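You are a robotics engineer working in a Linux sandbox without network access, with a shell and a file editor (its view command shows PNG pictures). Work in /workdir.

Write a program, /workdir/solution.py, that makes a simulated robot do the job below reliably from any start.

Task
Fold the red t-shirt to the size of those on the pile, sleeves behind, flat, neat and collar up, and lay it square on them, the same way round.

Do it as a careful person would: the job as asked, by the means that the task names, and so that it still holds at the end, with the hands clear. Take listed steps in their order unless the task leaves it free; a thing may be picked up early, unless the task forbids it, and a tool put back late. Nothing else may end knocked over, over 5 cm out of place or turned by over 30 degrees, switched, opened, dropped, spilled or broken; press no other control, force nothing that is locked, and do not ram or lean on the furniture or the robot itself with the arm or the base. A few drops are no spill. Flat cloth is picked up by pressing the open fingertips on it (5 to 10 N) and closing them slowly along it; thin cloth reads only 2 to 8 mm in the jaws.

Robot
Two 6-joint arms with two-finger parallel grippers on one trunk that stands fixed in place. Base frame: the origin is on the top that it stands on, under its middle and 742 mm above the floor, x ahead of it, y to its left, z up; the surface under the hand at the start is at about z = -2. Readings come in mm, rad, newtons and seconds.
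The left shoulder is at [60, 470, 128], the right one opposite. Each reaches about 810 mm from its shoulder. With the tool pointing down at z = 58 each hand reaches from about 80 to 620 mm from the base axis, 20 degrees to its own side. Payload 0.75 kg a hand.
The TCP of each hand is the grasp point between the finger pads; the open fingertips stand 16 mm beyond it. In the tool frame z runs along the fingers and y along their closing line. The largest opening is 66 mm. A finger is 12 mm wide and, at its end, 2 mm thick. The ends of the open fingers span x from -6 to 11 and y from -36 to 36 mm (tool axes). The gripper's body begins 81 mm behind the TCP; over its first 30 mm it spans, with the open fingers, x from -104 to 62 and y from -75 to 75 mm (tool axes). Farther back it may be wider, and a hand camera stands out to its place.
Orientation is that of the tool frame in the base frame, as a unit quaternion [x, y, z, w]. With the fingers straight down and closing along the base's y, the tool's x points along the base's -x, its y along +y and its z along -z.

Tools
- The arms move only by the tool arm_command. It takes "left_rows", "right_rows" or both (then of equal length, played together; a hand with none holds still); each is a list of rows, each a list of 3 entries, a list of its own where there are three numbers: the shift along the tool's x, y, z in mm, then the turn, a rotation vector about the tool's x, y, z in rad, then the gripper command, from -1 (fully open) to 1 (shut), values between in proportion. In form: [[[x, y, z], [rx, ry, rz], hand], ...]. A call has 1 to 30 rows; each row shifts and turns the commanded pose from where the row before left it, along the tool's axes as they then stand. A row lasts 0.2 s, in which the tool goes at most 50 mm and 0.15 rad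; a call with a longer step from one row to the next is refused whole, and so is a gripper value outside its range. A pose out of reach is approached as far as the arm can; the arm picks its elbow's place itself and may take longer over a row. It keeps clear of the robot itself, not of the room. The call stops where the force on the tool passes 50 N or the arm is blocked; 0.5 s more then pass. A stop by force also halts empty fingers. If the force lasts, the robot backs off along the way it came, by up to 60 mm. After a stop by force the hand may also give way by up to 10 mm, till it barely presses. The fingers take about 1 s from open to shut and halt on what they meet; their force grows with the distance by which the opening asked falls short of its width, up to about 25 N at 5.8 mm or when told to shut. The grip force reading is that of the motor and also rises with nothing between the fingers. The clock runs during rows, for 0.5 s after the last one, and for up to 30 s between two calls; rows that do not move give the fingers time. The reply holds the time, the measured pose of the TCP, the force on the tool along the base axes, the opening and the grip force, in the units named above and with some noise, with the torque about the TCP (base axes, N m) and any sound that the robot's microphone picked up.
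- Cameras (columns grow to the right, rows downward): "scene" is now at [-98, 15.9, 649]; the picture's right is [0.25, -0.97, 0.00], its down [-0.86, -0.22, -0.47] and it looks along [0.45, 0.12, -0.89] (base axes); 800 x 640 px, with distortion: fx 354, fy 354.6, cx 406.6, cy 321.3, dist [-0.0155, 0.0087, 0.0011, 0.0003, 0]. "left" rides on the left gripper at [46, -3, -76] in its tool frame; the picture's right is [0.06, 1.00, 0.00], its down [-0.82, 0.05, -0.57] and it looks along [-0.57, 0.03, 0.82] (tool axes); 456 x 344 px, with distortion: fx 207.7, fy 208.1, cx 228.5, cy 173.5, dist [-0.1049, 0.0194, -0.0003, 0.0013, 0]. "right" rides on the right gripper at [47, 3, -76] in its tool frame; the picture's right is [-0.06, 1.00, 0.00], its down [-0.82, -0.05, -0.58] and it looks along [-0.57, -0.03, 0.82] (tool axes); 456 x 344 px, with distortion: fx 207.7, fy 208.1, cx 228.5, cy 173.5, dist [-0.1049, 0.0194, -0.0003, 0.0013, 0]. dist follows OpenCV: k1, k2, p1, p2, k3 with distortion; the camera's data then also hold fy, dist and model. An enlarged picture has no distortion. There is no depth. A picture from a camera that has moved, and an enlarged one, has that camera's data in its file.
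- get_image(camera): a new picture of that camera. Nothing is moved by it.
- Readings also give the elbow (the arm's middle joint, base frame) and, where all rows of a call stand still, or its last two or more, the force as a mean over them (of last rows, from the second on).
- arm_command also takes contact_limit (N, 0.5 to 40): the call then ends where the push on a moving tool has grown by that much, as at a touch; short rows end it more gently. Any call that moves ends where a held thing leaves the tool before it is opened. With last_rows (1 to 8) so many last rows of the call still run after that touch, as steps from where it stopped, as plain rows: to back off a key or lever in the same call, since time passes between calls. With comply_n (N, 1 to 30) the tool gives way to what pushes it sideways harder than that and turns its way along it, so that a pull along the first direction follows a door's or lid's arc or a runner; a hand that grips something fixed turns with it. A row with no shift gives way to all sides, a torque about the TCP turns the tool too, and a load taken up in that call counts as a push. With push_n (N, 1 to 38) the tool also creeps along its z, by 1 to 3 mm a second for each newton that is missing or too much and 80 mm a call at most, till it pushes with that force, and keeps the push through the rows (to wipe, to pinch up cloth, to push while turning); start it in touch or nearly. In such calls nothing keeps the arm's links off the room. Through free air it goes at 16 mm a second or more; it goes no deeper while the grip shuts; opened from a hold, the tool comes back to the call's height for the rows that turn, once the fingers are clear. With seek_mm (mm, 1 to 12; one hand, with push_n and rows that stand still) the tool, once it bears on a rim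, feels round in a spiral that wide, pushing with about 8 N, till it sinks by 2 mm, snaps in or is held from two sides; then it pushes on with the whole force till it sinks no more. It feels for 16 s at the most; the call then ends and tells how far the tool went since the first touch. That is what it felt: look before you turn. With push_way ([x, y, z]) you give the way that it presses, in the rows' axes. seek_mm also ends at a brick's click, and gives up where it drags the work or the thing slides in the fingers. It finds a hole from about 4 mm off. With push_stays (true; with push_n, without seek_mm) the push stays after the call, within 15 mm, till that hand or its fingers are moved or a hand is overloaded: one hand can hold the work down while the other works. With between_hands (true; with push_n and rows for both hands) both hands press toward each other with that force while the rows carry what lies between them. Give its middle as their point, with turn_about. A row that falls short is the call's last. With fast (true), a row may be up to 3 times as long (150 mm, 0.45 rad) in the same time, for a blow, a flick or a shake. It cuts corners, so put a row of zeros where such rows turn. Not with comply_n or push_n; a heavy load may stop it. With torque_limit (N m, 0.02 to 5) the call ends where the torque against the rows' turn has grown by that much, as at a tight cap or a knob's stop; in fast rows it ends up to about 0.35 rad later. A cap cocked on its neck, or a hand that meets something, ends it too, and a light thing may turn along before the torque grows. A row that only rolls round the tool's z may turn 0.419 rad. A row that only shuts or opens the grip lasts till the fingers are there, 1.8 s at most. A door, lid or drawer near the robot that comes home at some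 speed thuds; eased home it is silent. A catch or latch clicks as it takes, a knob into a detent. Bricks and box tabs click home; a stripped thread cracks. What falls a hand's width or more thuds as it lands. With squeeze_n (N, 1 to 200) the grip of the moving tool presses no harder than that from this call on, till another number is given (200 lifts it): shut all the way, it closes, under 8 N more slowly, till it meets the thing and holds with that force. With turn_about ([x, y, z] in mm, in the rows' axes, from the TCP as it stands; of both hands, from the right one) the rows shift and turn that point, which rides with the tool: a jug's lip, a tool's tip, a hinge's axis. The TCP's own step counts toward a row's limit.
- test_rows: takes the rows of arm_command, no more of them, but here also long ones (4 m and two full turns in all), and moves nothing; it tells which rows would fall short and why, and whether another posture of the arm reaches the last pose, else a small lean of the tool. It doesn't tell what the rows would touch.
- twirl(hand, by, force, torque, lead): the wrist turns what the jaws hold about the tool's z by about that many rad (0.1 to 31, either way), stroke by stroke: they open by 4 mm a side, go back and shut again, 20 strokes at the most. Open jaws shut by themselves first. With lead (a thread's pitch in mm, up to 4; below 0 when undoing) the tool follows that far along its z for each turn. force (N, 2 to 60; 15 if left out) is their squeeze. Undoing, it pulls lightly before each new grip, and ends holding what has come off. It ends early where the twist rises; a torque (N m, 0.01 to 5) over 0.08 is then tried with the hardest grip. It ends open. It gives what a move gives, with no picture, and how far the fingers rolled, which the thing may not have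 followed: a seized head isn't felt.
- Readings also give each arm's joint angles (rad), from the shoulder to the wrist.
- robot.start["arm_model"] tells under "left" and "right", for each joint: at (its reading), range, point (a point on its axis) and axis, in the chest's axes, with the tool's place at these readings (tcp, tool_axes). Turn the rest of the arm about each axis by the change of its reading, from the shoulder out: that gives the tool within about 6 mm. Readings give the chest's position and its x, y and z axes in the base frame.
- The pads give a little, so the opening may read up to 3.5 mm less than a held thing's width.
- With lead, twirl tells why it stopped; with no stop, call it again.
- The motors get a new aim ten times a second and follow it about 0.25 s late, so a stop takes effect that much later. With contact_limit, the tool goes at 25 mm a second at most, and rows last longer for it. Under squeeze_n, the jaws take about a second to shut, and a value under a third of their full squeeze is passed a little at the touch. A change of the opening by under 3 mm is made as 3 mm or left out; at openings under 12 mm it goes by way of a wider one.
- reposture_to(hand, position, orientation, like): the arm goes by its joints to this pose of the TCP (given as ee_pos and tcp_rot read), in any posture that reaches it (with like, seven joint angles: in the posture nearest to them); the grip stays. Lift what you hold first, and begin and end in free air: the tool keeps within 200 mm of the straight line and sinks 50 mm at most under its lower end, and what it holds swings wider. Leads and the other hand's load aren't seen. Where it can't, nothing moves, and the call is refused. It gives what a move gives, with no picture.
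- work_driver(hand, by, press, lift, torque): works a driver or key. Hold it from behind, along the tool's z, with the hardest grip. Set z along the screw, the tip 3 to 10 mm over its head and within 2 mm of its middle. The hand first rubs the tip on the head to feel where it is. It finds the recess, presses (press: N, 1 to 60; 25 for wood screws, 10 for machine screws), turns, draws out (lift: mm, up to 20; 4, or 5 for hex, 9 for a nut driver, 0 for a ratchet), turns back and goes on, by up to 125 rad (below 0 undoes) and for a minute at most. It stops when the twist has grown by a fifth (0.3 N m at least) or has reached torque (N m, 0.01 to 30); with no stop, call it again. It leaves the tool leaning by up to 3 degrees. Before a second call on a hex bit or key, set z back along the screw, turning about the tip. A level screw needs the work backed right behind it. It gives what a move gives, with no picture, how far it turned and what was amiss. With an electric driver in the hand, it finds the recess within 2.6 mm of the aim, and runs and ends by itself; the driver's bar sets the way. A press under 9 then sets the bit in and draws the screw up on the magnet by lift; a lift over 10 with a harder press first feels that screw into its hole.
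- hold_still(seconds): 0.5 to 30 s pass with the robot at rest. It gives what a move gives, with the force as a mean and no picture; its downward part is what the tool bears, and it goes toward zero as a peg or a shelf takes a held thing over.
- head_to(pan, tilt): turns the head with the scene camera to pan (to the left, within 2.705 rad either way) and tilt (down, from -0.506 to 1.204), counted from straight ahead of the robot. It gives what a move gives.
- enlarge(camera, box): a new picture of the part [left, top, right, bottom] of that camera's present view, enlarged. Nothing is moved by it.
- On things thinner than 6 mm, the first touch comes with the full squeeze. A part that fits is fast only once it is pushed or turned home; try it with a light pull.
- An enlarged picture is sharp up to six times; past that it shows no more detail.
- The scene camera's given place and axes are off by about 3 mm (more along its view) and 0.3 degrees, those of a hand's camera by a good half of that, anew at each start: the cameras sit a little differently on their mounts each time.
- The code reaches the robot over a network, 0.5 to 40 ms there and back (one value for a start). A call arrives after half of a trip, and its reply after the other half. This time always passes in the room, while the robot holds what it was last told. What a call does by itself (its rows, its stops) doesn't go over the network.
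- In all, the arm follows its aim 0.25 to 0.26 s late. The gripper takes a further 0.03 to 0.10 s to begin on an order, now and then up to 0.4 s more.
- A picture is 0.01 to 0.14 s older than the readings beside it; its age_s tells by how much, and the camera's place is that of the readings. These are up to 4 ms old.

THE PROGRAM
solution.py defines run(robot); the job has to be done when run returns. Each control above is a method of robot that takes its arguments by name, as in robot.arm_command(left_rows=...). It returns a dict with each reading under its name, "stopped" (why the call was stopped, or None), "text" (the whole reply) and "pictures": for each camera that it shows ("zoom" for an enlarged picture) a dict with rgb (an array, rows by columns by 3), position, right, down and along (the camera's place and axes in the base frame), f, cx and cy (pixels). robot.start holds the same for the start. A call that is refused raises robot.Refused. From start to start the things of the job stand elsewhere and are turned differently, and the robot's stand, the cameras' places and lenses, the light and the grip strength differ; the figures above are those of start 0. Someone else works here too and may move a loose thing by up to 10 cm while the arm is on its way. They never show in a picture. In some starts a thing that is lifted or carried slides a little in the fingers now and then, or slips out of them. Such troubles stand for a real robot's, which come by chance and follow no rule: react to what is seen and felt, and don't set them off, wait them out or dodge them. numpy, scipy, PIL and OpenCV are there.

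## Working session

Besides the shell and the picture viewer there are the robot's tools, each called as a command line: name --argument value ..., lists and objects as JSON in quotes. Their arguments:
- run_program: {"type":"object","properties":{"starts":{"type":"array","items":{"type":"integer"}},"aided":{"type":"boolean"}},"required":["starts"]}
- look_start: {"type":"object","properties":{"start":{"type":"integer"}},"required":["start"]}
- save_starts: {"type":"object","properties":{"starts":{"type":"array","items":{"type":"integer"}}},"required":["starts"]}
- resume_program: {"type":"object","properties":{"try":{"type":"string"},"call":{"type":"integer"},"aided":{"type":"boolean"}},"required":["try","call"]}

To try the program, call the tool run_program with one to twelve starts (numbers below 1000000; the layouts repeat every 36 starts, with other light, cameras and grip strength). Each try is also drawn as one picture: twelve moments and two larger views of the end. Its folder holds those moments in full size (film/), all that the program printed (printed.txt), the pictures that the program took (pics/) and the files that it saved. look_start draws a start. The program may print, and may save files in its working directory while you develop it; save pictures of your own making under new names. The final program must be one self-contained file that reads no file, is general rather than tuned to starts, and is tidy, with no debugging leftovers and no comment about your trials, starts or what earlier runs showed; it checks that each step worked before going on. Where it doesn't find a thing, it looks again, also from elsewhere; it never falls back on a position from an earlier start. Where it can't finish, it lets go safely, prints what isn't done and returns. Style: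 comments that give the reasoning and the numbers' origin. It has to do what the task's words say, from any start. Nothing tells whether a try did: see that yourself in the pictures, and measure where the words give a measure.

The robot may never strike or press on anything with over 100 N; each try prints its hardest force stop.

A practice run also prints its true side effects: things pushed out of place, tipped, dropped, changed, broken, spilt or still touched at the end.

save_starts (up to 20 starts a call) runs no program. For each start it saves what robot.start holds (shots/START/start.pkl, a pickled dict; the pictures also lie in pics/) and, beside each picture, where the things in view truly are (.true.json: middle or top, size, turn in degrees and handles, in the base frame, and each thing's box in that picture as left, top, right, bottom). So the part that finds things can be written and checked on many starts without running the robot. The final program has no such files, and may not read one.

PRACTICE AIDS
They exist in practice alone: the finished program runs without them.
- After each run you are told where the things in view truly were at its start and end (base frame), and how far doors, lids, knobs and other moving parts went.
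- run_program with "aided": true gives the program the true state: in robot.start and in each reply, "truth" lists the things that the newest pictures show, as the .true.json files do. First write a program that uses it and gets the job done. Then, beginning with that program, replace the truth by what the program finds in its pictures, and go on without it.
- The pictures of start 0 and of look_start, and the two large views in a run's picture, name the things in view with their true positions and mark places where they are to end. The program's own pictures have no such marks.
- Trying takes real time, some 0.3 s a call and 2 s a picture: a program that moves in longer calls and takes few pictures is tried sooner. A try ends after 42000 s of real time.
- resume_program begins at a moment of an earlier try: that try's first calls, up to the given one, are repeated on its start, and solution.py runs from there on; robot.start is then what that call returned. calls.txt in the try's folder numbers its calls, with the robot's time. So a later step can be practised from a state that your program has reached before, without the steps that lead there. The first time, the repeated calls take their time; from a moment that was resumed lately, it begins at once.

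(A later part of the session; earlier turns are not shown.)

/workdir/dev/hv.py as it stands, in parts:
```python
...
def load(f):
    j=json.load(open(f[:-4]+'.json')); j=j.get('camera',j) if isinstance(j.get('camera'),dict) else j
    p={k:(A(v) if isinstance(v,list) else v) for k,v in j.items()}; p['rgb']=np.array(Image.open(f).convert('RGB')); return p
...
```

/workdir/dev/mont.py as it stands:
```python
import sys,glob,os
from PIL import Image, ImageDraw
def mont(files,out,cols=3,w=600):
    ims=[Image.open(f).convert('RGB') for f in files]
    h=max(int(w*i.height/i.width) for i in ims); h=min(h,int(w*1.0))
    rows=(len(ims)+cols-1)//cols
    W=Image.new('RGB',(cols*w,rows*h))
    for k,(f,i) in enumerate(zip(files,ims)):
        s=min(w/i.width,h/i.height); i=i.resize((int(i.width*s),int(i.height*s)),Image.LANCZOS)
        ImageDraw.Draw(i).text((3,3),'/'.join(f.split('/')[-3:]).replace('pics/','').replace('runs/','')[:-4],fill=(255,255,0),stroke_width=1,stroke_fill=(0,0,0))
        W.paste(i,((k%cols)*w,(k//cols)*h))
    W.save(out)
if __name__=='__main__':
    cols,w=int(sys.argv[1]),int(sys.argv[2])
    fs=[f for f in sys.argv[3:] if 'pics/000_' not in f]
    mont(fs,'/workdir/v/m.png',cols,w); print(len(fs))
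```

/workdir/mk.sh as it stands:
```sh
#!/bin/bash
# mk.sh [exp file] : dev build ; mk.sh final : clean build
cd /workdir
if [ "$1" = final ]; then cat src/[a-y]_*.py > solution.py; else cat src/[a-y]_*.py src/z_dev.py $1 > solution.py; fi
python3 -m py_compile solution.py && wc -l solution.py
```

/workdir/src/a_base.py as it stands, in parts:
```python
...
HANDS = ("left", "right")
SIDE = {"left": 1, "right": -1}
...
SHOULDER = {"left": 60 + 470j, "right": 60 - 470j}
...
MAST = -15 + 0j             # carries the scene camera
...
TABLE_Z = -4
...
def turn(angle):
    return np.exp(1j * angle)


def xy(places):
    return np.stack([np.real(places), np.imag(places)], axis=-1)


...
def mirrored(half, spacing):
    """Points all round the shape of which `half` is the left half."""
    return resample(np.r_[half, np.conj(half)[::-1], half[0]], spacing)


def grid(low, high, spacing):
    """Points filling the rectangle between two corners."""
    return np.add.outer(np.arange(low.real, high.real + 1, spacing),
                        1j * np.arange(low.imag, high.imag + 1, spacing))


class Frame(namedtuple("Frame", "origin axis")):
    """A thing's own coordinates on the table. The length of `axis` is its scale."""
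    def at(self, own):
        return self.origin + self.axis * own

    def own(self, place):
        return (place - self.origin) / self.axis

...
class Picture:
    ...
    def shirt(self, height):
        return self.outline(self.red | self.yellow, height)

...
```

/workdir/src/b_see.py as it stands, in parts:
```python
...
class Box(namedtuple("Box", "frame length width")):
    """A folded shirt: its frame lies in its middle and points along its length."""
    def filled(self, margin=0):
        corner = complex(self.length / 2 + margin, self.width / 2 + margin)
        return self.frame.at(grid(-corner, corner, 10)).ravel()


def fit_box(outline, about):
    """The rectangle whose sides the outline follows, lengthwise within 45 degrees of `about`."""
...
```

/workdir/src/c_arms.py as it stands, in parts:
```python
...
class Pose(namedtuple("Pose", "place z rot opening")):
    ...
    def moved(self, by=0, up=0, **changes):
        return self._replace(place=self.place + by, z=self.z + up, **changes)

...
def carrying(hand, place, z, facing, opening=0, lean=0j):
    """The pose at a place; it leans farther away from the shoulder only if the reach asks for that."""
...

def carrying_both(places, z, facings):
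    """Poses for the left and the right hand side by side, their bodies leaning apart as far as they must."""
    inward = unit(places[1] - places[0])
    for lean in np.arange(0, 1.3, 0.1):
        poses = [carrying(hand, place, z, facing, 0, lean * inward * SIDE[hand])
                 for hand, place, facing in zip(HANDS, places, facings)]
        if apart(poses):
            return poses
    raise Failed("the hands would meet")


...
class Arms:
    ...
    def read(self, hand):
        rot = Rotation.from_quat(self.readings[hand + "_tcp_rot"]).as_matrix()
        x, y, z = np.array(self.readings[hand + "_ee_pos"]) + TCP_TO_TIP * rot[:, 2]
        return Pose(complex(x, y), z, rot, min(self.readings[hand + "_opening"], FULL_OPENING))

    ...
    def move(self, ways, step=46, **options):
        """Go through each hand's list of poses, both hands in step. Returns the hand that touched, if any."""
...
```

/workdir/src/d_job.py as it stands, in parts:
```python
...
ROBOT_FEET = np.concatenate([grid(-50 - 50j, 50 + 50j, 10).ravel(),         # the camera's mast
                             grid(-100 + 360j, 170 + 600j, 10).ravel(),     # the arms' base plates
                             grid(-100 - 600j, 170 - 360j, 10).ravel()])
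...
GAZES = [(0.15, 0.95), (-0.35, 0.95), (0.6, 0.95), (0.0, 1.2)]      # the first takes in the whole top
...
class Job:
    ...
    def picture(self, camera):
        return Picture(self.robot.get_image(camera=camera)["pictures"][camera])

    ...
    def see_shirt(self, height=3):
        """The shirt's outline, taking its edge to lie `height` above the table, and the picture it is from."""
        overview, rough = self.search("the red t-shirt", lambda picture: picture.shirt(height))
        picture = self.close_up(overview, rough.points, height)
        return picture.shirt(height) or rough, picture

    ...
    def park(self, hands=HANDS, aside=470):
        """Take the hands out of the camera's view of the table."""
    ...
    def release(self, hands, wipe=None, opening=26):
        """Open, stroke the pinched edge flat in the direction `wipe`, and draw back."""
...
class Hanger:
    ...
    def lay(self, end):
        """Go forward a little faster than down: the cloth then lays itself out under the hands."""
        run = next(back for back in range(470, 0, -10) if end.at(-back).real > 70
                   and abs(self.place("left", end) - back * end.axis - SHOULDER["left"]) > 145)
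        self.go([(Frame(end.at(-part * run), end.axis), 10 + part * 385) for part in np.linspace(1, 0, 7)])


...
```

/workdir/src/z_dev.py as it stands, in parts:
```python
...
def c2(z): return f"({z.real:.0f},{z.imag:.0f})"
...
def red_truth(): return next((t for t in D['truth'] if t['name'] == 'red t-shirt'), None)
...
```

View /workdir/v/m.png

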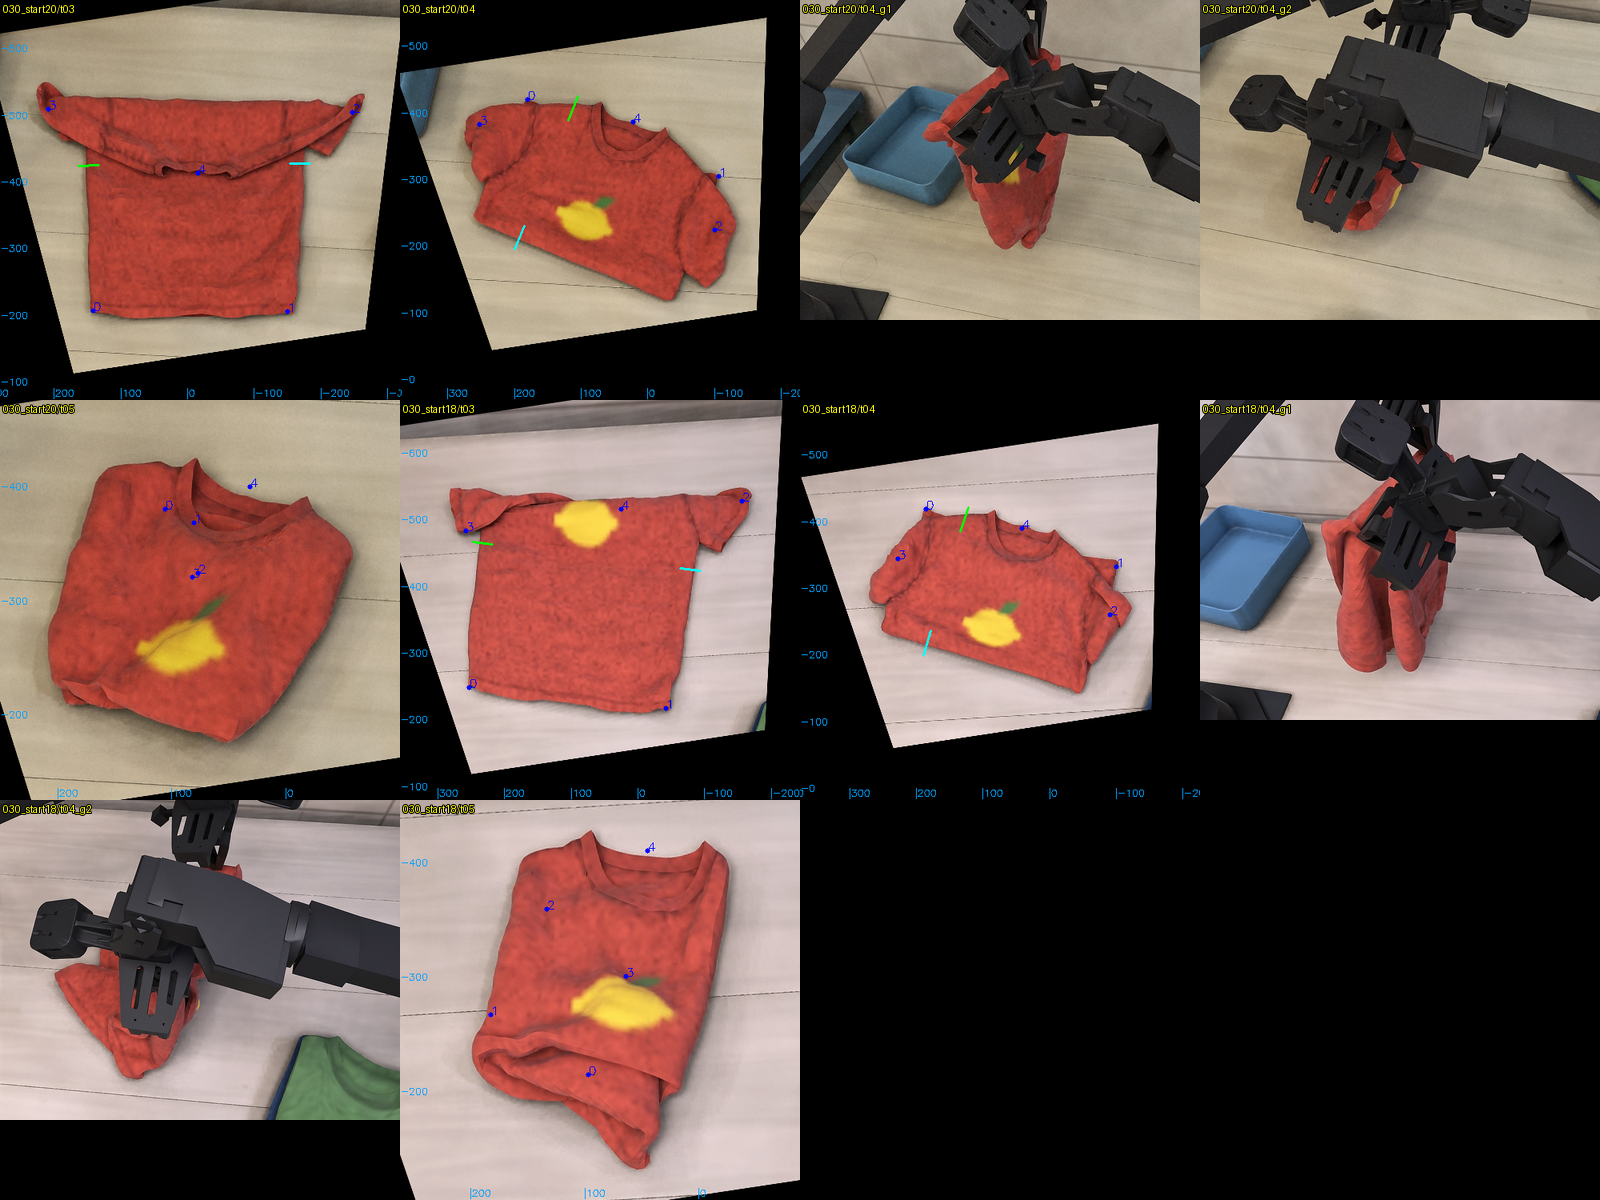

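```bash
cd /workdir && sed -n '60,100p' runs/030_start20/calls.txt | cut -c1-140; tail -32 runs/030_start20/log.txt | cut -c1-260; cat runs/030_start20/printed.txt | head -30
```

```text
60 70.8 s arm_command
61 71.6 s arm_command
62 71.6 s get_image
63 71.7 s get_image
64 73.5 s arm_command
65 75.1 s arm_command
66 77.0 s arm_command
67 80.8 s arm_command
68 82.7 s arm_command
69 85.5 s arm_command
70 85.5 s get_image
71 85.6 s enlarge
72 89.9 s arm_command
73 90.0 s get_image
74 90.1 s get_image
75 90.9 s arm_command
76 92.8 s arm_command
77 94.5 s arm_command
78 95.2 s arm_command
79 95.2 s get_image
80 95.3 s get_image
81 97.2 s arm_command
82 97.2 s get_image
83 97.3 s get_image
84 99.2 s arm_command
85 101.1 s arm_command
86 103.5 s arm_command
87 104.9 s arm_command
88 104.9 s get_image
89 105.0 s enlarge
90 108.3 s arm_command
91 108.3 s get_image
92 108.4 s enlarge
93 111.5 s arm_command
94 113.3 s arm_command
95 116.8 s arm_command
96 116.8 s get_image
97 117.0 s enlarge
#67 [1008 80.8] halve/go n16 | l [260 238   3] F[ 2 -4 -3] o2.1 | r [145 -42   3] F[-1 -4  2] o2.0  
#68 [1040 82.7] halve/release n5 | l [261 249  78] F[ 0 -1 -4] o30.1 | r [138 -53  70] F[ 0  0 -3] o30.0  
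#69 [1043 85.5] halve/park n11 | l [249 469 226] F[ 0  0 -3] o30.1 | r [ 248 -470  228] F[-4  1 -3] o30.0  
LOOK t04 call 71 area 82 {'centre': [277, 71, 2], 'top_z': 29, 'own_corners': [[420, 181, -4], [305, -106, 4], [225, -100, -5], [383, 252, 5]], 'lies_open': 0.53, 'neck': [387, 22, -4]}
HALF (-26,5) ['(198,154)', '(201,-156)', '(125,-180)', '(137,205)', '(228,-6)']
PINCH left (407,112) out -22 facing -112 lean 0.00
PINCH right (213,192) out 158 facing 68 lean 0.55
#72 [1050 89.9] pinch/approach n17 | l [411 112  41] F[-1 -1  2] o38.1 | r [217 194  23] F[ -2 -11  -1] o38.0  
  sight left h15 (-6,-13) floor -4
  sight right h16 (7,-1) floor -4
#75 [1052 90.9] _/pinch n1 | l [402 102  26] F[-5  5  1] o38.1 | r [225 195  19] F[-1  2  3] o38.0  
#76 [1076 92.8] pinch/touch_down n9 | l [403 100   4] F[-1  0 -2] o38.1 | r [226 199   0] F[-1  0  3] o38.0 stopped in row 7 (right hand): touch 
#77 [1105 94.5] pinch/touch_down n6 | l [406  98  -1] F[ 1 -2  4] o38.0 stopped in row 6 (left hand): touch 
#78 [1119 95.2] _/pinch n1 | l [406  98  -1] F[ 5 -5  9] o38.0 | r [226 199   0] F[2 9 7] o38.0  
  sight left h17 (-4,-6) floor -4
  sight right h18 (6,2) floor -8
#81 [1150 97.2] pinch/correct n6 | l [399 105  -1] F[ 0 -2  6] o38.3 | r [223 199   1] F[0 1 5] o38.0  
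  sight left h19 (-6,-6) floor -4
  sight right h20 (6,6) floor -7
#84 [1185 99.2] pinch/correct n6 | r [223 207   1] F[0 1 5] o38.0  
#85 [1230 101.1] _/pinch n1 | l [396 103  -2] F[ 1  0 12] o3.1 | r [234 205   0] F[ 0 -6  6] o2.1  
side 1 grip [3.1, 2.1]
#86 [1279 103.5] lay_folded/go n9 | l [360  42 261] F[-7  8 -5] o2.8 | r [206 145 250] F[4 9 3] o2.0  
#87 [1300 104.9] lay_folded/go n4 | l [405 113 336] F[-1  0 -3] o2.8 | r [234 189 337] F[ 0 -4 -4] o2.0  
  glance [[408, 140, 280], [401, 182, 100], [354, 115, 26], [354, 196, 224], [413, 87, 277]]
#90 [1353 108.3] lay_folded/go n12 | l [330 -54 167] F[-1  0  2] o2.8 | r [163  20 156] F[ 3 11  2] o2.0  
  glance [[337, -28, 108], [364, 60, 15], [325, 76, -5], [298, 20, 43], [328, -88, 108]]
#93 [1406 111.5] lay_folded/go n10 | l [400 116  13] F[ 4 -6 -1] o2.8 | r [230 189  24] F[-2 -8  1] o2.0  
#94 [1435 113.3] lay_folded/release n4 | l [411 114  88] F[ 1 -1 -3] o33.8 | r [207 161  83] F[ 3 10  0] o34.0  
#95 [1444 116.8] lay_folded/park n15 | l [249 470 234] F[2 0 2] o33.8 | r [ 248 -473  222] F[ 0 -1 -2] o34.0  
LOOK t05 call 97 area 46 {'centre': [291, 81, 11], 'top_z': 45, 'own_corners': [[380, 106, -1], [368, 81, -4], [324, 77, -5], [321, 82, 14]], 'lies_open': 0.31, 'neck': [400, 32, -2]}
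BOX (13,14) 216 230
```

```bash
cd /workdir && python3 - <<'E'
import re
s=open('src/c_arms.py').read()
s=s.replace('''def carrying_both(places, z, facings):''','''def carrying_both(places, z, facings, tilt=0j):''').replace("carrying(hand, place, z, facing, 0, lean * inward * SIDE[hand])","carrying(hand, place, z, facing, 0, tilt + lean * inward * SIDE[hand])")
open('src/c_arms.py','w').write(s)
E
cat > exp/e3.py <<'E'
RUN = int(os.getcwd().split('/')[-1].split('_')[0])
V = {31: [(115,350,0),(-95,140,0),(-30,50,0),(60,30,0),(85,22,0)],
     32: [(115,350,.8),(-95,140,.8),(-30,50,.8),(60,30,.8),(92,20,.8)]}
def tr(job, mid, tag):
    job.picture('scene'); t = red_truth()
    print(tag, [c2(mid.own(job.arms.read(h).place)) + f'{job.arms.read(h).z:.0f}' for h in HANDS], t and [c2(mid.own(complex(*q[:2]))) + f'{q[2]:.0f}' for q in t['own_corners'] + [t['neck']]])
def experiment(robot):
    job = Job(robot); arms = job.arms; job.gaze = GAZES[0]
    for h in HANDS: arms.aim[h] = arms.aim[h].moved(up=10, opening=0)
    ax = turn(np.radians(-23)); m = (arms.aim['left'].place + arms.aim['right'].place) / 2
    mid = Frame(m - 90j * ax, ax); span = abs(arms.aim['left'].place - arms.aim['right'].place) + 3
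    fac = [arms.aim[h].facing for h in HANDS]
    for a, z, t in V[RUN]:
        poses = carrying_both([mid.at(span / 2 + 1j * a), mid.at(-span / 2 + 1j * a)], TABLE_Z + z + 5, fac, -1j * ax * t)
        arms.move({h: [p] for h, p in zip(HANDS, poses)}, step=28); tr(job, mid, (a, z))
    job.release(HANDS, wipe={h: 10 * SIDE[h] * ax for h in HANDS}, opening=34); job.park()
    outline, _ = job.see_shirt(16); b = fit_box(outline, mid.axis); print('BOX', c2(mid.own(b.frame.origin)), round(b.length), round(b.width)); tr(job, mid, 'end')
E
./mk.sh exp/e3.py
```

```text
1062 solution.py
```

resume_program --try "030_start20" --call 87 --aided true

```text
start 20: the program ran to its end; ended at 119 s after 16 calls; force stops 0; side effects: none; picture: runs/031_start20/film.png
truly, at the start (base frame, mm): red t-shirt middle [213.0, -23.0, 20.0], its own corners (two of the hem, then the upper outer ends) [[227.0, -10.0, -5.0], [160.0, -13.0, -4.0], [118.0, -16.0, 0.0], [309.0, 2.0, -5.0]], the middle of its top edge [111.0, 30.0, -4.0], 24% lying open; folded green t-shirt middle [326.0, -415.0, 24.0]; folded blue t-shirt middle [335.0, -414.0, 4.0]; blue washing tub middle [516.0, 401.0, 29.0], turned -14.0 degrees
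truly, at the end (base frame, mm): red t-shirt middle [297.0, 80.0, 11.0], its own corners (two of the hem, then the upper outer ends) [[383.0, 97.0, -3.0], [383.0, 86.0, -4.0], [342.0, 83.0, -5.0], [315.0, 69.0, 10.0]], the middle of its top edge [403.0, 25.0, 6.0], 29% lying open; folded green t-shirt middle [326.0, -415.0, 24.0]; folded blue t-shirt middle [335.0, -414.0, 4.0]; blue washing tub middle [518.0, 414.0, 29.0], turned -13.0 degrees
```

resume_program --try "030_start20" --call 87 --aided true

```text
start 20: the program ran to its end; ended at 120 s after 16 calls; force stops 0; side effects: none; picture: runs/032_start20/film.png
truly, at the start (base frame, mm): red t-shirt middle [213.0, -23.0, 20.0], its own corners (two of the hem, then the upper outer ends) [[227.0, -10.0, -5.0], [160.0, -13.0, -4.0], [118.0, -16.0, 0.0], [309.0, 2.0, -5.0]], the middle of its top edge [111.0, 30.0, -4.0], 24% lying open; folded green t-shirt middle [326.0, -415.0, 24.0]; folded blue t-shirt middle [335.0, -414.0, 4.0]; blue washing tub middle [516.0, 401.0, 29.0], turned -14.0 degrees
truly, at the end (base frame, mm): red t-shirt middle [296.0, 93.0, 15.0], its own corners (two of the hem, then the upper outer ends) [[371.0, 78.0, 0.0], [382.0, 132.0, -4.0], [342.0, 128.0, -5.0], [313.0, 88.0, 10.0]], the middle of its top edge [401.0, 39.0, 2.0], 24% lying open; folded green t-shirt middle [326.0, -415.0, 24.0]; folded blue t-shirt middle [335.0, -414.0, 4.0]; blue washing tub middle [518.0, 414.0, 29.0], turned -13.0 degrees
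```

```bash
cd /workdir; for r in 031 032; do grep -v '^#' runs/${r}_start20/log.txt | cut -c1-220; tail -4 runs/${r}_start20/log.txt | grep '^#' | cut -c1-30; done; python3 dev/mont.py 3 500 runs/030_start20/t05.png runs/03[12]_start20/t01.png
```

```text
(115, 350) ['(94,115)341', '(-94,112)351'] ['(84,143)284', '(49,174)104', '(48,62)32', '(5,184)236', '(112,94)281']
(-95, 140) ['(93,-98)140', '(-93,-87)143'] ['(86,-71)82', '(86,24)18', '(50,33)-3', '(23,-26)31', '(106,-130)83']
(-30, 50) ['(96,-39)55', '(-93,-24)53'] ['(88,-44)28', '(87,22)19', '(50,33)-5', '(25,-21)12', '(113,-112)35']
(60, 30) ['(95,58)18', '(-93,65)33'] ['(82,46)4', '(84,54)-1', '(48,34)-5', '(26,7)7', '(123,-13)5']
(85, 22) ['(95,80)11', '(-95,92)27'] ['(82,66)-1', '(84,54)-4', '(47,35)-5', '(29,13)10', '(124,8)6']
LOOK t01 call 15 area 43 {'centre': [297, 80, 11], 'top_z': 43, 'own_corners': [[383, 97, -3], [383, 86, -4], [342, 83, -5], [315, 69, 10]], 'lies_open': 0.29, 'neck': [403, 25, 6]}
BOX (11,14) 220 215
end ['(-189,357)220', '(173,-506)209'] ['(80,64)-3', '(84,54)-4', '(47,35)-5', '(28,12)10', '(126,6)6']
#13 [728 118.9] experiment/par
(115, 350) ['(92,118)352', '(-95,113)352'] ['(80,136)279', '(48,172)111', '(55,86)44', '(1,163)228', '(111,110)296']
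(-95, 140) ['(94,-96)139', '(-94,-87)142'] ['(80,-80)68', '(69,30)19', '(32,39)-2', '(16,-34)27', '(111,-119)88']
(-30, 50) ['(97,-36)54', '(-96,-24)52'] ['(80,-66)26', '(70,26)21', '(32,39)-3', '(17,-32)10', '(111,-88)24']
(60, 30) ['(97,57)20', '(-95,69)35'] ['(79,15)3', '(66,73)0', '(29,55)-5', '(18,5)9', '(117,-9)11']
(92, 20) ['(98,87)16', '(-96,98)23'] ['(80,44)2', '(67,97)-5', '(31,77)-5', '(20,29)9', '(118,23)8']
LOOK t01 call 15 area 36 {'centre': [296, 93, 15], 'top_z': 49, 'own_corners': [[371, 78, 0], [382, 132, -4], [342, 128, -5], [313, 88, 10]], 'lies_open': 0.24, 'neck': [401, 39, 2]}
BOX (5,23) 225 174
end ['(-187,356)219', '(173,-506)208'] ['(76,42)0', '(65,96)-4', '(30,77)-5', '(19,29)10', '(119,18)2']
#13 [140 120.0] experiment/par
3
```

View /workdir/v/m.png

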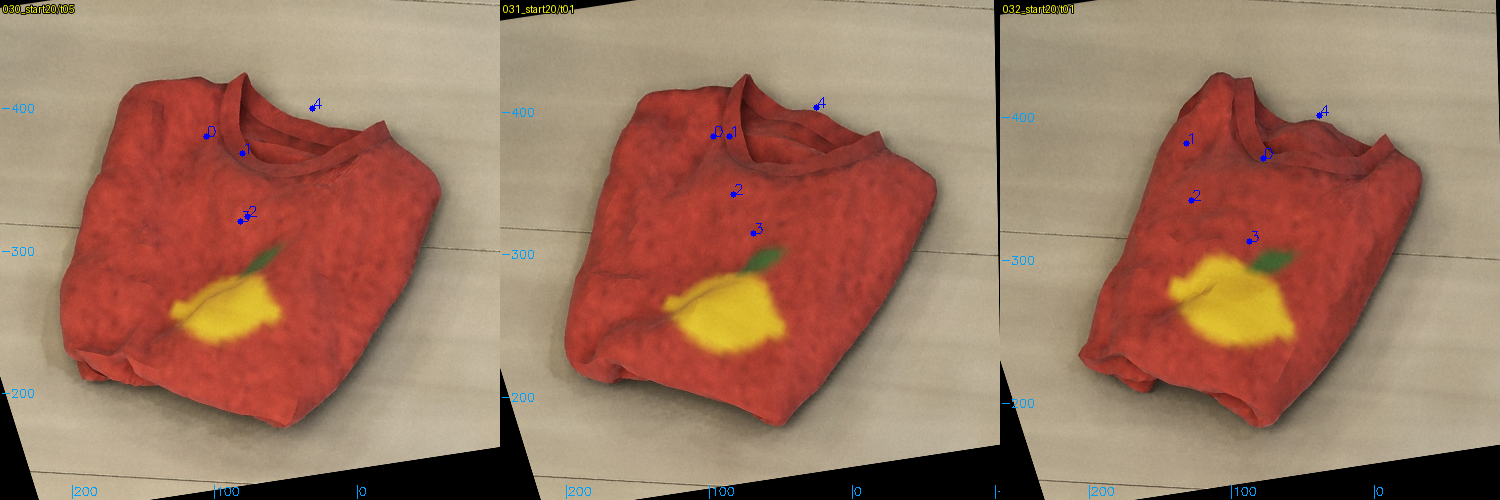

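```bash
cd /workdir
grep -n "def lay_by_hem" -A32 src_v1/d_job.py; grep -n "def find_flat\|def fit_shirt\|def find_shirt" -A25 src_v1/b_see.py; F=""; for s in 1 2 3 4 5 6 8 18 20 24 31; do F="$F runs/030_start$s/t03.png"; done; python3 dev/mont.py 4 400 $F runs/030_start1/t02.png
```

```text
253:    def lay_by_hem(self, outline, hem, workplace):
254-        """Hanging from its hem corners the shirt is a plain sheet; laid away from the robot, it stays one."""
255-        grips = []
256-        for across in (1j * hem.ahead, -1j * hem.ahead):
257-            side = outline.edge(hem.at(HEM.real - 22) + HEM.imag * across, across)
258-            grips.append(Grip(outline.edge(side - 15 * across, hem.ahead) - 5 * hem.ahead, hem.ahead, 30, 0.45))
259-        self.pinch(share_out(grips), outline)
260-        # The hem comes to lie some 35 mm beyond the fingertips.
261-        end = Frame(workplace.at(HEM.real * abs(hem.axis) - 35), workplace.axis)
262-        hanger = Hanger(self.arms, end)
263-        hanger.span += 4
264-        hanger.lift(Frame(workplace.at(100), workplace.axis))
265-        hanger.lay(end, 420, 4)
266-        self.laid_at = np.array([self.arms.aim[hand].place for hand in HANDS])
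267-        self.release(HANDS, wipe=14 * end.ahead, opening=32)
268-        self.park()
269-
270-    # ---- folding
271-
272-    def fold(self, hands, way, rise, end_height):
273-        """Carry what the hands hold over an arc by `way`. The cloth creases about half way."""
274-        starts = [self.arms.aim[hand] for hand in hands]
275-        facings, poses = [start.facing for start in starts], []
276-        for angle in np.linspace(0, np.pi, 8)[1:]:
277-            part = (1 - np.cos(angle)) / 2
278-            places = [self.arms.read(hand).place + part * way for hand in hands]
279-            # Flatter than a half circle, so that the flap never pulls on the part that is to stay.
280-            z = TABLE_Z + rise * abs(way) * np.sin(angle) + 10 + part * (end_height - 10)
281-            poses.append(carrying_both(places, z, facings) if len(hands) == 2
282-                         else [carrying(hands[0], places[0], z, facings[0])])
283-        self.arms.move(dict(zip(hands, zip(*poses))), step=30)
284-
285-    def fold_sides(self, shirt):
12
```

View /workdir/v/m.png

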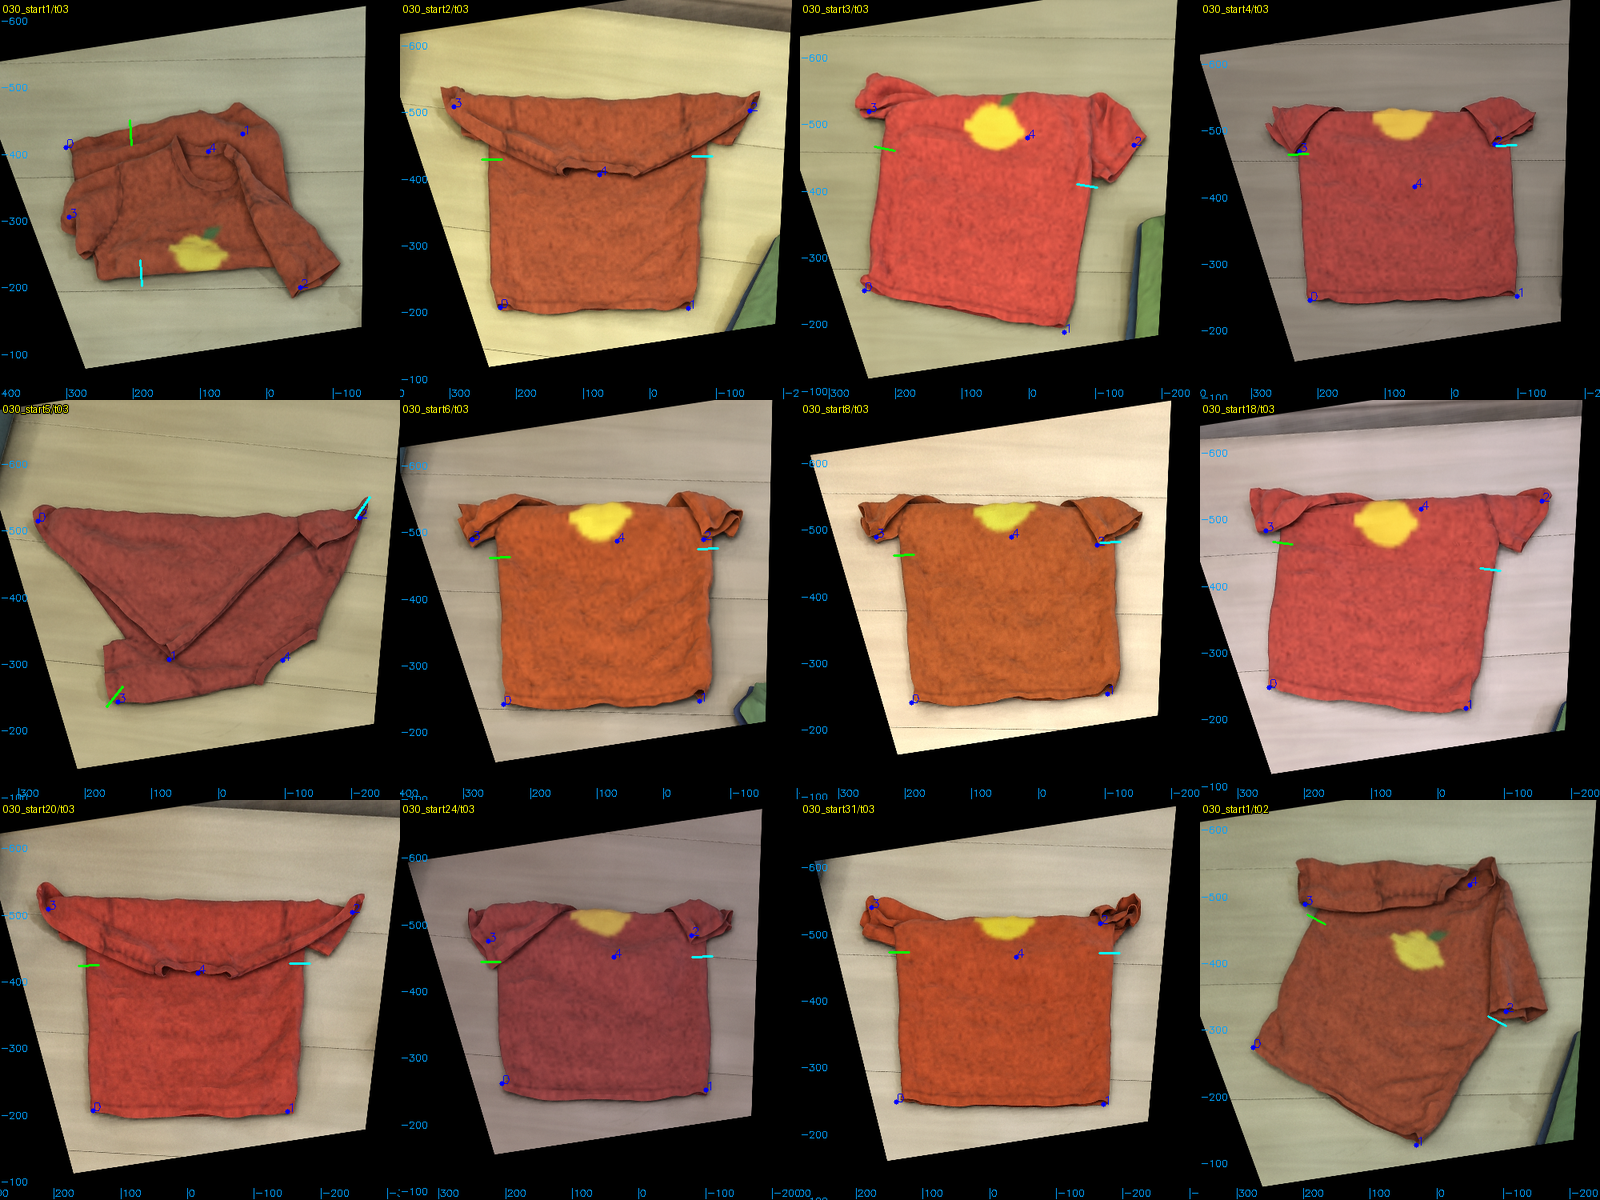

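```bash
cd /workdir && cat > dev/t_lay.py <<'E'
import pickle,json,glob,numpy as np
G={}; exec(''.join(open(f).read() for f in sorted(glob.glob('/workdir/src/[a-y]_*.py'))),G)
L=[]
for n in range(36):
    s=pickle.load(open(f'/workdir/shots/{n}/start.pkl','rb')); p=G['Picture'](s['pictures']['scene']); b=G['find_pile'](p); t=G['find_tub'](p); o=p.shirt(5)
    L.append((n,b.frame.origin,b.frame.axis,b.length,b.width,t,o.points))
pickle.dump(L,open('/workdir/dev/lay.pkl','wb'))
for n,o,a,l,w,t,h in sorted(L,key=lambda r:np.angle(r[2])):
    print(n,f'pile ({o.real:.0f},{o.imag:.0f}) {np.degrees(np.angle(a)):.0f} {l:.0f}x{w:.0f}', f'tub minx {t.real.min():.0f} miny {t.imag.min():.0f}' if len(t) else '', f'heap ({h.mean().real:.0f},{h.mean().imag:.0f})')
E
python3 dev/t_lay.py
```

```text
5 pile (449,-407) -41 215x177 tub minx 540 miny 390 heap (423,-3)
20 pile (325,-407) -38 217x181 tub minx 360 miny 280 heap (213,-21)
24 pile (380,-370) -34 213x178 tub minx 520 miny 350 heap (452,62)
27 pile (363,-324) -32 218x182 tub minx 410 miny 370 heap (295,-18)
31 pile (337,-535) -28 214x177 tub minx 500 miny 240 heap (401,-151)
19 pile (224,-261) -28 216x180 tub minx 100 miny 350 heap (203,22)
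2 pile (179,-222) -28 214x177 tub minx 380 miny 390 heap (219,52)
26 pile (310,-332) -27 209x174 tub minx 470 miny 380 heap (291,4)
34 pile (205,-271) -25 211x177 tub minx 480 miny 430 heap (379,24)
18 pile (97,-234) -22 214x180 tub minx 280 miny 470 heap (216,166)
11 pile (198,-254) -20 208x175 tub minx 370 miny 350 heap (294,60)
1 pile (169,-260) -19 210x176 tub minx 390 miny 480 heap (317,156)
23 pile (151,-262) -18 211x175 tub minx 470 miny 380 heap (311,5)
21 pile (244,-209) -17 215x179 tub minx 430 miny 530 heap (414,113)
25 pile (273,-291) -17 211x177 tub minx 300 miny 410 heap (222,120)
13 pile (338,-337) -14 213x178 tub minx 100 miny 360 heap (194,41)
14 pile (231,-187) -14 210x176 tub minx 290 miny 470 heap (188,149)
15 pile (213,-264) -10 216x181 tub minx 310 miny 440 heap (227,43)
17 pile (337,-430) -9 214x181 tub minx 420 miny 390 heap (364,76)
4 pile (324,-267) -7 213x178 tub minx 490 miny 440 heap (415,106)
3 pile (235,-243) -6 213x178 tub minx 490 miny 470 heap (387,122)
28 pile (376,-344) 1 211x176 tub minx 370 miny 390 heap (272,66)
33 pile (430,-429) 8 216x180 tub minx 430 miny 280 heap (376,-108)
30 pile (289,-338) 11 214x181 tub minx 100 miny 330 heap (341,-62)
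0 pile (298,-173) 12 211x176 tub minx 420 miny 490 heap (393,158)
32 pile (271,-294) 17 212x177 tub minx 480 miny 410 heap (367,106)
10 pile (361,-228) 19 215x179 tub minx 360 miny 410 heap (275,105)
12 pile (370,-255) 20 213x178 tub minx 320 miny 520 heap (250,179)
8 pile (308,-373) 21 210x179 tub minx 420 miny 410 heap (317,-0)
29 pile (163,-231) 23 212x178 tub minx 290 miny 480 heap (300,82)
22 pile (259,-238) 24 209x174 tub minx 360 miny 350 heap (196,77)
9 pile (382,-198) 25 212x176 tub minx 370 miny 430 heap (327,53)
6 pile (185,-230) 26 213x179 tub minx 440 miny 400 heap (286,57)
35 pile (314,-363) 35 211x179 tub minx 100 miny 360 heap (219,41)
7 pile (300,-287) 41 210x178 tub minx 320 miny 360 heap (243,69)
16 pile (274,-215) 42 211x178 tub minx 270 miny 480 heap (129,137)
```

```bash
cd /workdir && cat > dev/t_plan.py <<'E'
import pickle,glob,numpy as np,sys
exec(''.join(open(f).read() for f in sorted(glob.glob('/workdir/src/[a-y]_*.py'))))
L=pickle.load(open('/workdir/dev/lay.pkl','rb'))
SL,SR=SHOULDER['left'],SHOULDER['right']
def need(sh,p,d):
    o=(p-sh)/d; return np.maximum(0,(np.abs(o.real)-np.sqrt(np.maximum(583**2-o.imag**2,0)))/216)+np.maximum(0,np.abs(o.imag)-575)/20
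for n,o,a,l,w,t,h in sorted(L,key=lambda r:np.angle(r[2])):
    out=f'{n:2d} {np.degrees(np.angle(a)):4.0f}'
    for e in (-1,1):   # left hand's end
        C=grid(100-450j,460+0j,10).ravel()
        ok=(np.abs(C+a*(95*e-105j)-SL)<770)&(np.abs(C+a*(95*e+72j)-SL)<735)&(np.minimum((C+a*(95*e+100j)).real,(C+a*(95*e-105j)).real)>115)&(np.abs(C+a*(-95*e+72j)-SR)<520)&(np.abs(C+a*(-95+220j)-MAST)>140)&(np.abs(C+a*(-95-105j)-SR)>170)
        if not ok.any(): out+=' |none'+' '*70; continue
        c=C[ok][np.argmin(np.abs(C[ok]-o))]
        ob=cKDTree(xy(np.r_[Box(Frame(c,a),l,w).filled(8),Box(Frame(o,a),l,w).filled(8),t,ROBOT_FEET]))
        shape=mirrored(np.array([157j,30+195j,115+225j,215+160j]),20)
        best=None
        for ang in np.arange(-1.6,1.61,.1):
            ax=turn(ang); O=grid(150-100j,460+360j,15).ravel()
            P=O[:,None]+ax*shape; gap=ob.query(xy(P),distance_upper_bound=40)[0]; gap=np.minimum(gap,40).min(1)
            l1=np.maximum(need(SL,O+140j*ax,ax),need(SR,O-140j*ax,ax)); l2=np.maximum(need(SL,O+ax*(95+95*e+78j),1j*ax),need(SR,O+ax*(95-95*e+78j),1j*ax))
            st=np.maximum(np.abs(O+ax*(320+140j)-SL),np.abs(O+ax*(320-140j)-SR)); far=np.maximum((O+ax*(320+140j)).real,(O+ax*(320-140j)).real)
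            cost=(40-gap)/20+3*l1+1.5*l2**2+np.maximum(st-700,0)/50+np.maximum(far-560,0)/20+np.maximum(P.real.max(1)-590,0)/20+np.maximum(180-np.abs(O+140j*ax-SL),0)/20
            i=cost.argmin()
            if best is None or cost[i]<best[0]: best=(cost[i],O[i],ang,gap[i],l1[i],l2[i])
        out+=f' | goal({c.real:4.0f},{c.imag:4.0f}) push {abs(c-o):3.0f} H({best[1].real:3.0f},{best[1].imag:4.0f}) {np.degrees(best[2]):4.0f} gap {best[3]:2.0f} lean {best[4]:.2f} {best[5]:.2f} c {best[0]:.1f}'
    print(out)
E
python3 dev/t_plan.py
```

```text
 5  -41 | goal( 410,-250) push 162 H(195,  80)  -40 gap 40 lean 0.00 0.03 c 0.0 | goal( 290,-120) push 328 H(165,  50)  -40 gap  5 lean 0.00 0.09 c 1.8
20  -38 | goal( 290,-270) push 142 H(255, 170)  -63 gap 40 lean 0.00 0.17 c 0.0 | goal( 250,-130) push 287 H(150,  20)  -40 gap  5 lean 0.00 0.05 c 1.8
24  -34 | goal( 350,-250) push 124 H(240, 155)  -57 gap 40 lean 0.00 0.16 c 0.0 | goal( 280,-120) push 269 H(165,  20)  -34 gap  7 lean 0.00 0.00 c 1.7
27  -32 | goal( 360,-240) push  84 H(255, 170)  -63 gap 40 lean 0.00 0.17 c 0.0 | goal( 280,-120) push 220 H(150,   5)  -34 gap  5 lean 0.00 0.02 c 1.8
31  -28 | goal( 330,-240) push 295 H(240, 185)  -57 gap 40 lean 0.00 0.29 c 0.1 | goal( 210,-140) push 415 H(210, 185)    0 gap 37 lean 0.00 0.79 c 1.1
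19  -28 | goal( 250,-240) push  34 H(255, 185)  -57 gap 39 lean 0.01 0.33 c 0.2 | goal( 210,-140) push 122 H(210,  20)    0 gap  4 lean 0.00 0.02 c 1.8
 2  -28 | goal( 250,-220) push  71 H(195, 215)  -40 gap 40 lean 0.00 0.58 c 0.5 | goal( 160,-150) push  75 H(210, 140)    6 gap 40 lean 0.00 0.58 c 0.5
26  -27 | goal( 310,-240) push  92 H(255, 185)  -63 gap 40 lean 0.07 0.24 c 0.3 | goal( 240,-130) push 214 H(210, 230)   -6 gap 39 lean 0.00 0.98 c 1.5
34  -25 | goal( 250,-240) push  55 H(255, 185)  -57 gap 40 lean 0.01 0.33 c 0.2 | goal( 160,-150) push 130 H(210, 140)    6 gap 40 lean 0.00 0.58 c 0.5
18  -22 | goal( 250,-230) push 153 H(255, 185)  -57 gap 40 lean 0.01 0.33 c 0.2 | goal( 110,-160) push  75 H(210,  95)   11 gap 40 lean 0.00 0.37 c 0.2
11  -20 | goal( 250,-230) push  58 H(255, 185)  -57 gap 40 lean 0.01 0.33 c 0.2 | goal( 170,-150) push 108 H(210, 140)    6 gap 30 lean 0.00 0.58 c 1.0
 1  -19 | goal( 240,-230) push  77 H(240, 185)  -57 gap 40 lean 0.00 0.29 c 0.1 | goal( 170,-150) push 110 H(240, 155)    0 gap 40 lean 0.00 0.69 c 0.7
23  -18 | goal( 240,-220) push  98 H(240, 185)  -52 gap 39 lean 0.00 0.38 c 0.3 | goal( 130,-160) push 104 H(225, 125)    6 gap 40 lean 0.00 0.53 c 0.4
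21  -17 | goal( 240,-210) push   4 H(225, 200)  -52 gap 39 lean 0.02 0.41 c 0.4 | goal( 210,-140) push  77 H(210, 185)    0 gap 37 lean 0.00 0.79 c 1.1
25  -17 | goal( 270,-220) push  71 H(225, 200)  -52 gap 40 lean 0.02 0.41 c 0.3 | goal( 250,-130) push 162 H(210, -40)   11 gap  3 lean 0.00 0.00 c 1.8
13  -14 | goal( 300,-210) push 133 H(225, 200)  -40 gap 40 lean 0.00 0.58 c 0.5 | goal( 250,-130) push 225 H(210, -85)   46 gap  4 lean 0.00 0.00 c 1.8
14  -14 | goal( 240,-190) push  10 H(210, 215)  -46 gap 40 lean 0.05 0.53 c 0.6 | goal( 220,-140) push  48 H(210, 215)   -6 gap 40 lean 0.00 0.91 c 1.3
15  -10 | goal( 230,-210) push  57 H(225, 185)  -46 gap 40 lean 0.00 0.43 c 0.3 | goal( 190,-150) push 117 H(210, 185)    0 gap 40 lean 0.00 0.79 c 0.9
17   -9 | goal( 300,-200) push 233 H(195, 215)  -40 gap 40 lean 0.00 0.58 c 0.5 | goal( 230,-140) push 310 H(195, 215)   -6 gap 36 lean 0.00 0.90 c 1.4
 4   -7 | goal( 320,-190) push  77 H(195, 215)  -40 gap 40 lean 0.00 0.58 c 0.5 | goal( 260,-130) push 151 H(210, 230)   -6 gap 37 lean 0.00 0.98 c 1.6
 3   -6 | goal( 240,-200) push  44 H(210, 200)  -46 gap 40 lean 0.00 0.46 c 0.3 | goal( 200,-150) push 100 H(195, 215)   -6 gap 40 lean 0.00 0.90 c 1.2
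28    1 | goal( 320,-170) push 182 H(180, 215)  -34 gap 39 lean 0.00 0.63 c 0.7 | goal( 270,-130) push 238 H(210, -70)   11 gap  3 lean 0.00 0.00 c 1.8
33    8 | goal( 310,-160) push 295 H(150, 200)  -23 gap 35 lean 0.00 0.68 c 0.9 | goal( 290,-130) push 331 H(225,-100)    6 gap  4 lean 0.00 0.02 c 1.8
30   11 | goal( 290,-160) push 178 H(285, 200)  -74 gap 38 lean 0.29 0.21 c 1.0 | goal( 270,-140) push 199 H(195, -55)   17 gap  4 lean 0.00 0.00 c 1.8
 0   12 | goal( 290,-160) push  15 H(180, 230)  -34 gap 40 lean 0.03 0.70 c 0.8 | goal( 280,-140) push  37 H(180, 230)  -17 gap 38 lean 0.00 0.96 c 1.5
32   17 | goal( 280,-150) push 144 H(165, 230)  -29 gap 39 lean 0.00 0.75 c 0.9 | goal( 280,-140) push 154 H(180, 230)  -17 gap 37 lean 0.00 0.96 c 1.5
10   19 |none                                                                       | goal( 300,-140) push 107 H(165, 230)  -23 gap 39 lean 0.00 0.96 c 1.5
12   20 |none                                                                       | goal( 300,-140) push 135 H(180, 230)  -17 gap 39 lean 0.00 0.96 c 1.4
 8   21 |none                                                                       | goal( 300,-140) push 233 H(195, 230)  -11 gap 39 lean 0.00 0.96 c 1.4
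29   23 |none                                                                       | goal( 300,-140) push 164 H(195, 230)   -6 gap 38 lean 0.00 0.97 c 1.5
22   24 |none                                                                       | goal( 300,-140) push 106 H(180,-100)   23 gap  3 lean 0.00 0.00 c 1.9
 9   25 |none                                                                       | goal( 330,-130) push  85 H(195, 230)   -6 gap 38 lean 0.00 0.97 c 1.5
 6   26 |none                                                                       | goal( 310,-140) push 154 H(195, 230)   -6 gap 38 lean 0.00 0.97 c 1.5
35   35 |none                                                                       | goal( 330,-150) push 214 H(165, 200)  -34 gap 28 lean 0.00 0.86 c 1.7
 7   41 |none                                                                       | goal( 330,-160) push 131 H(150, 185)  -29 gap 27 lean 0.00 0.75 c 1.5
16   42 |none                                                                       | goal( 330,-160) push  78 H(165, 215)  -29 gap 40 lean 0.00 0.91 c 1.2
```

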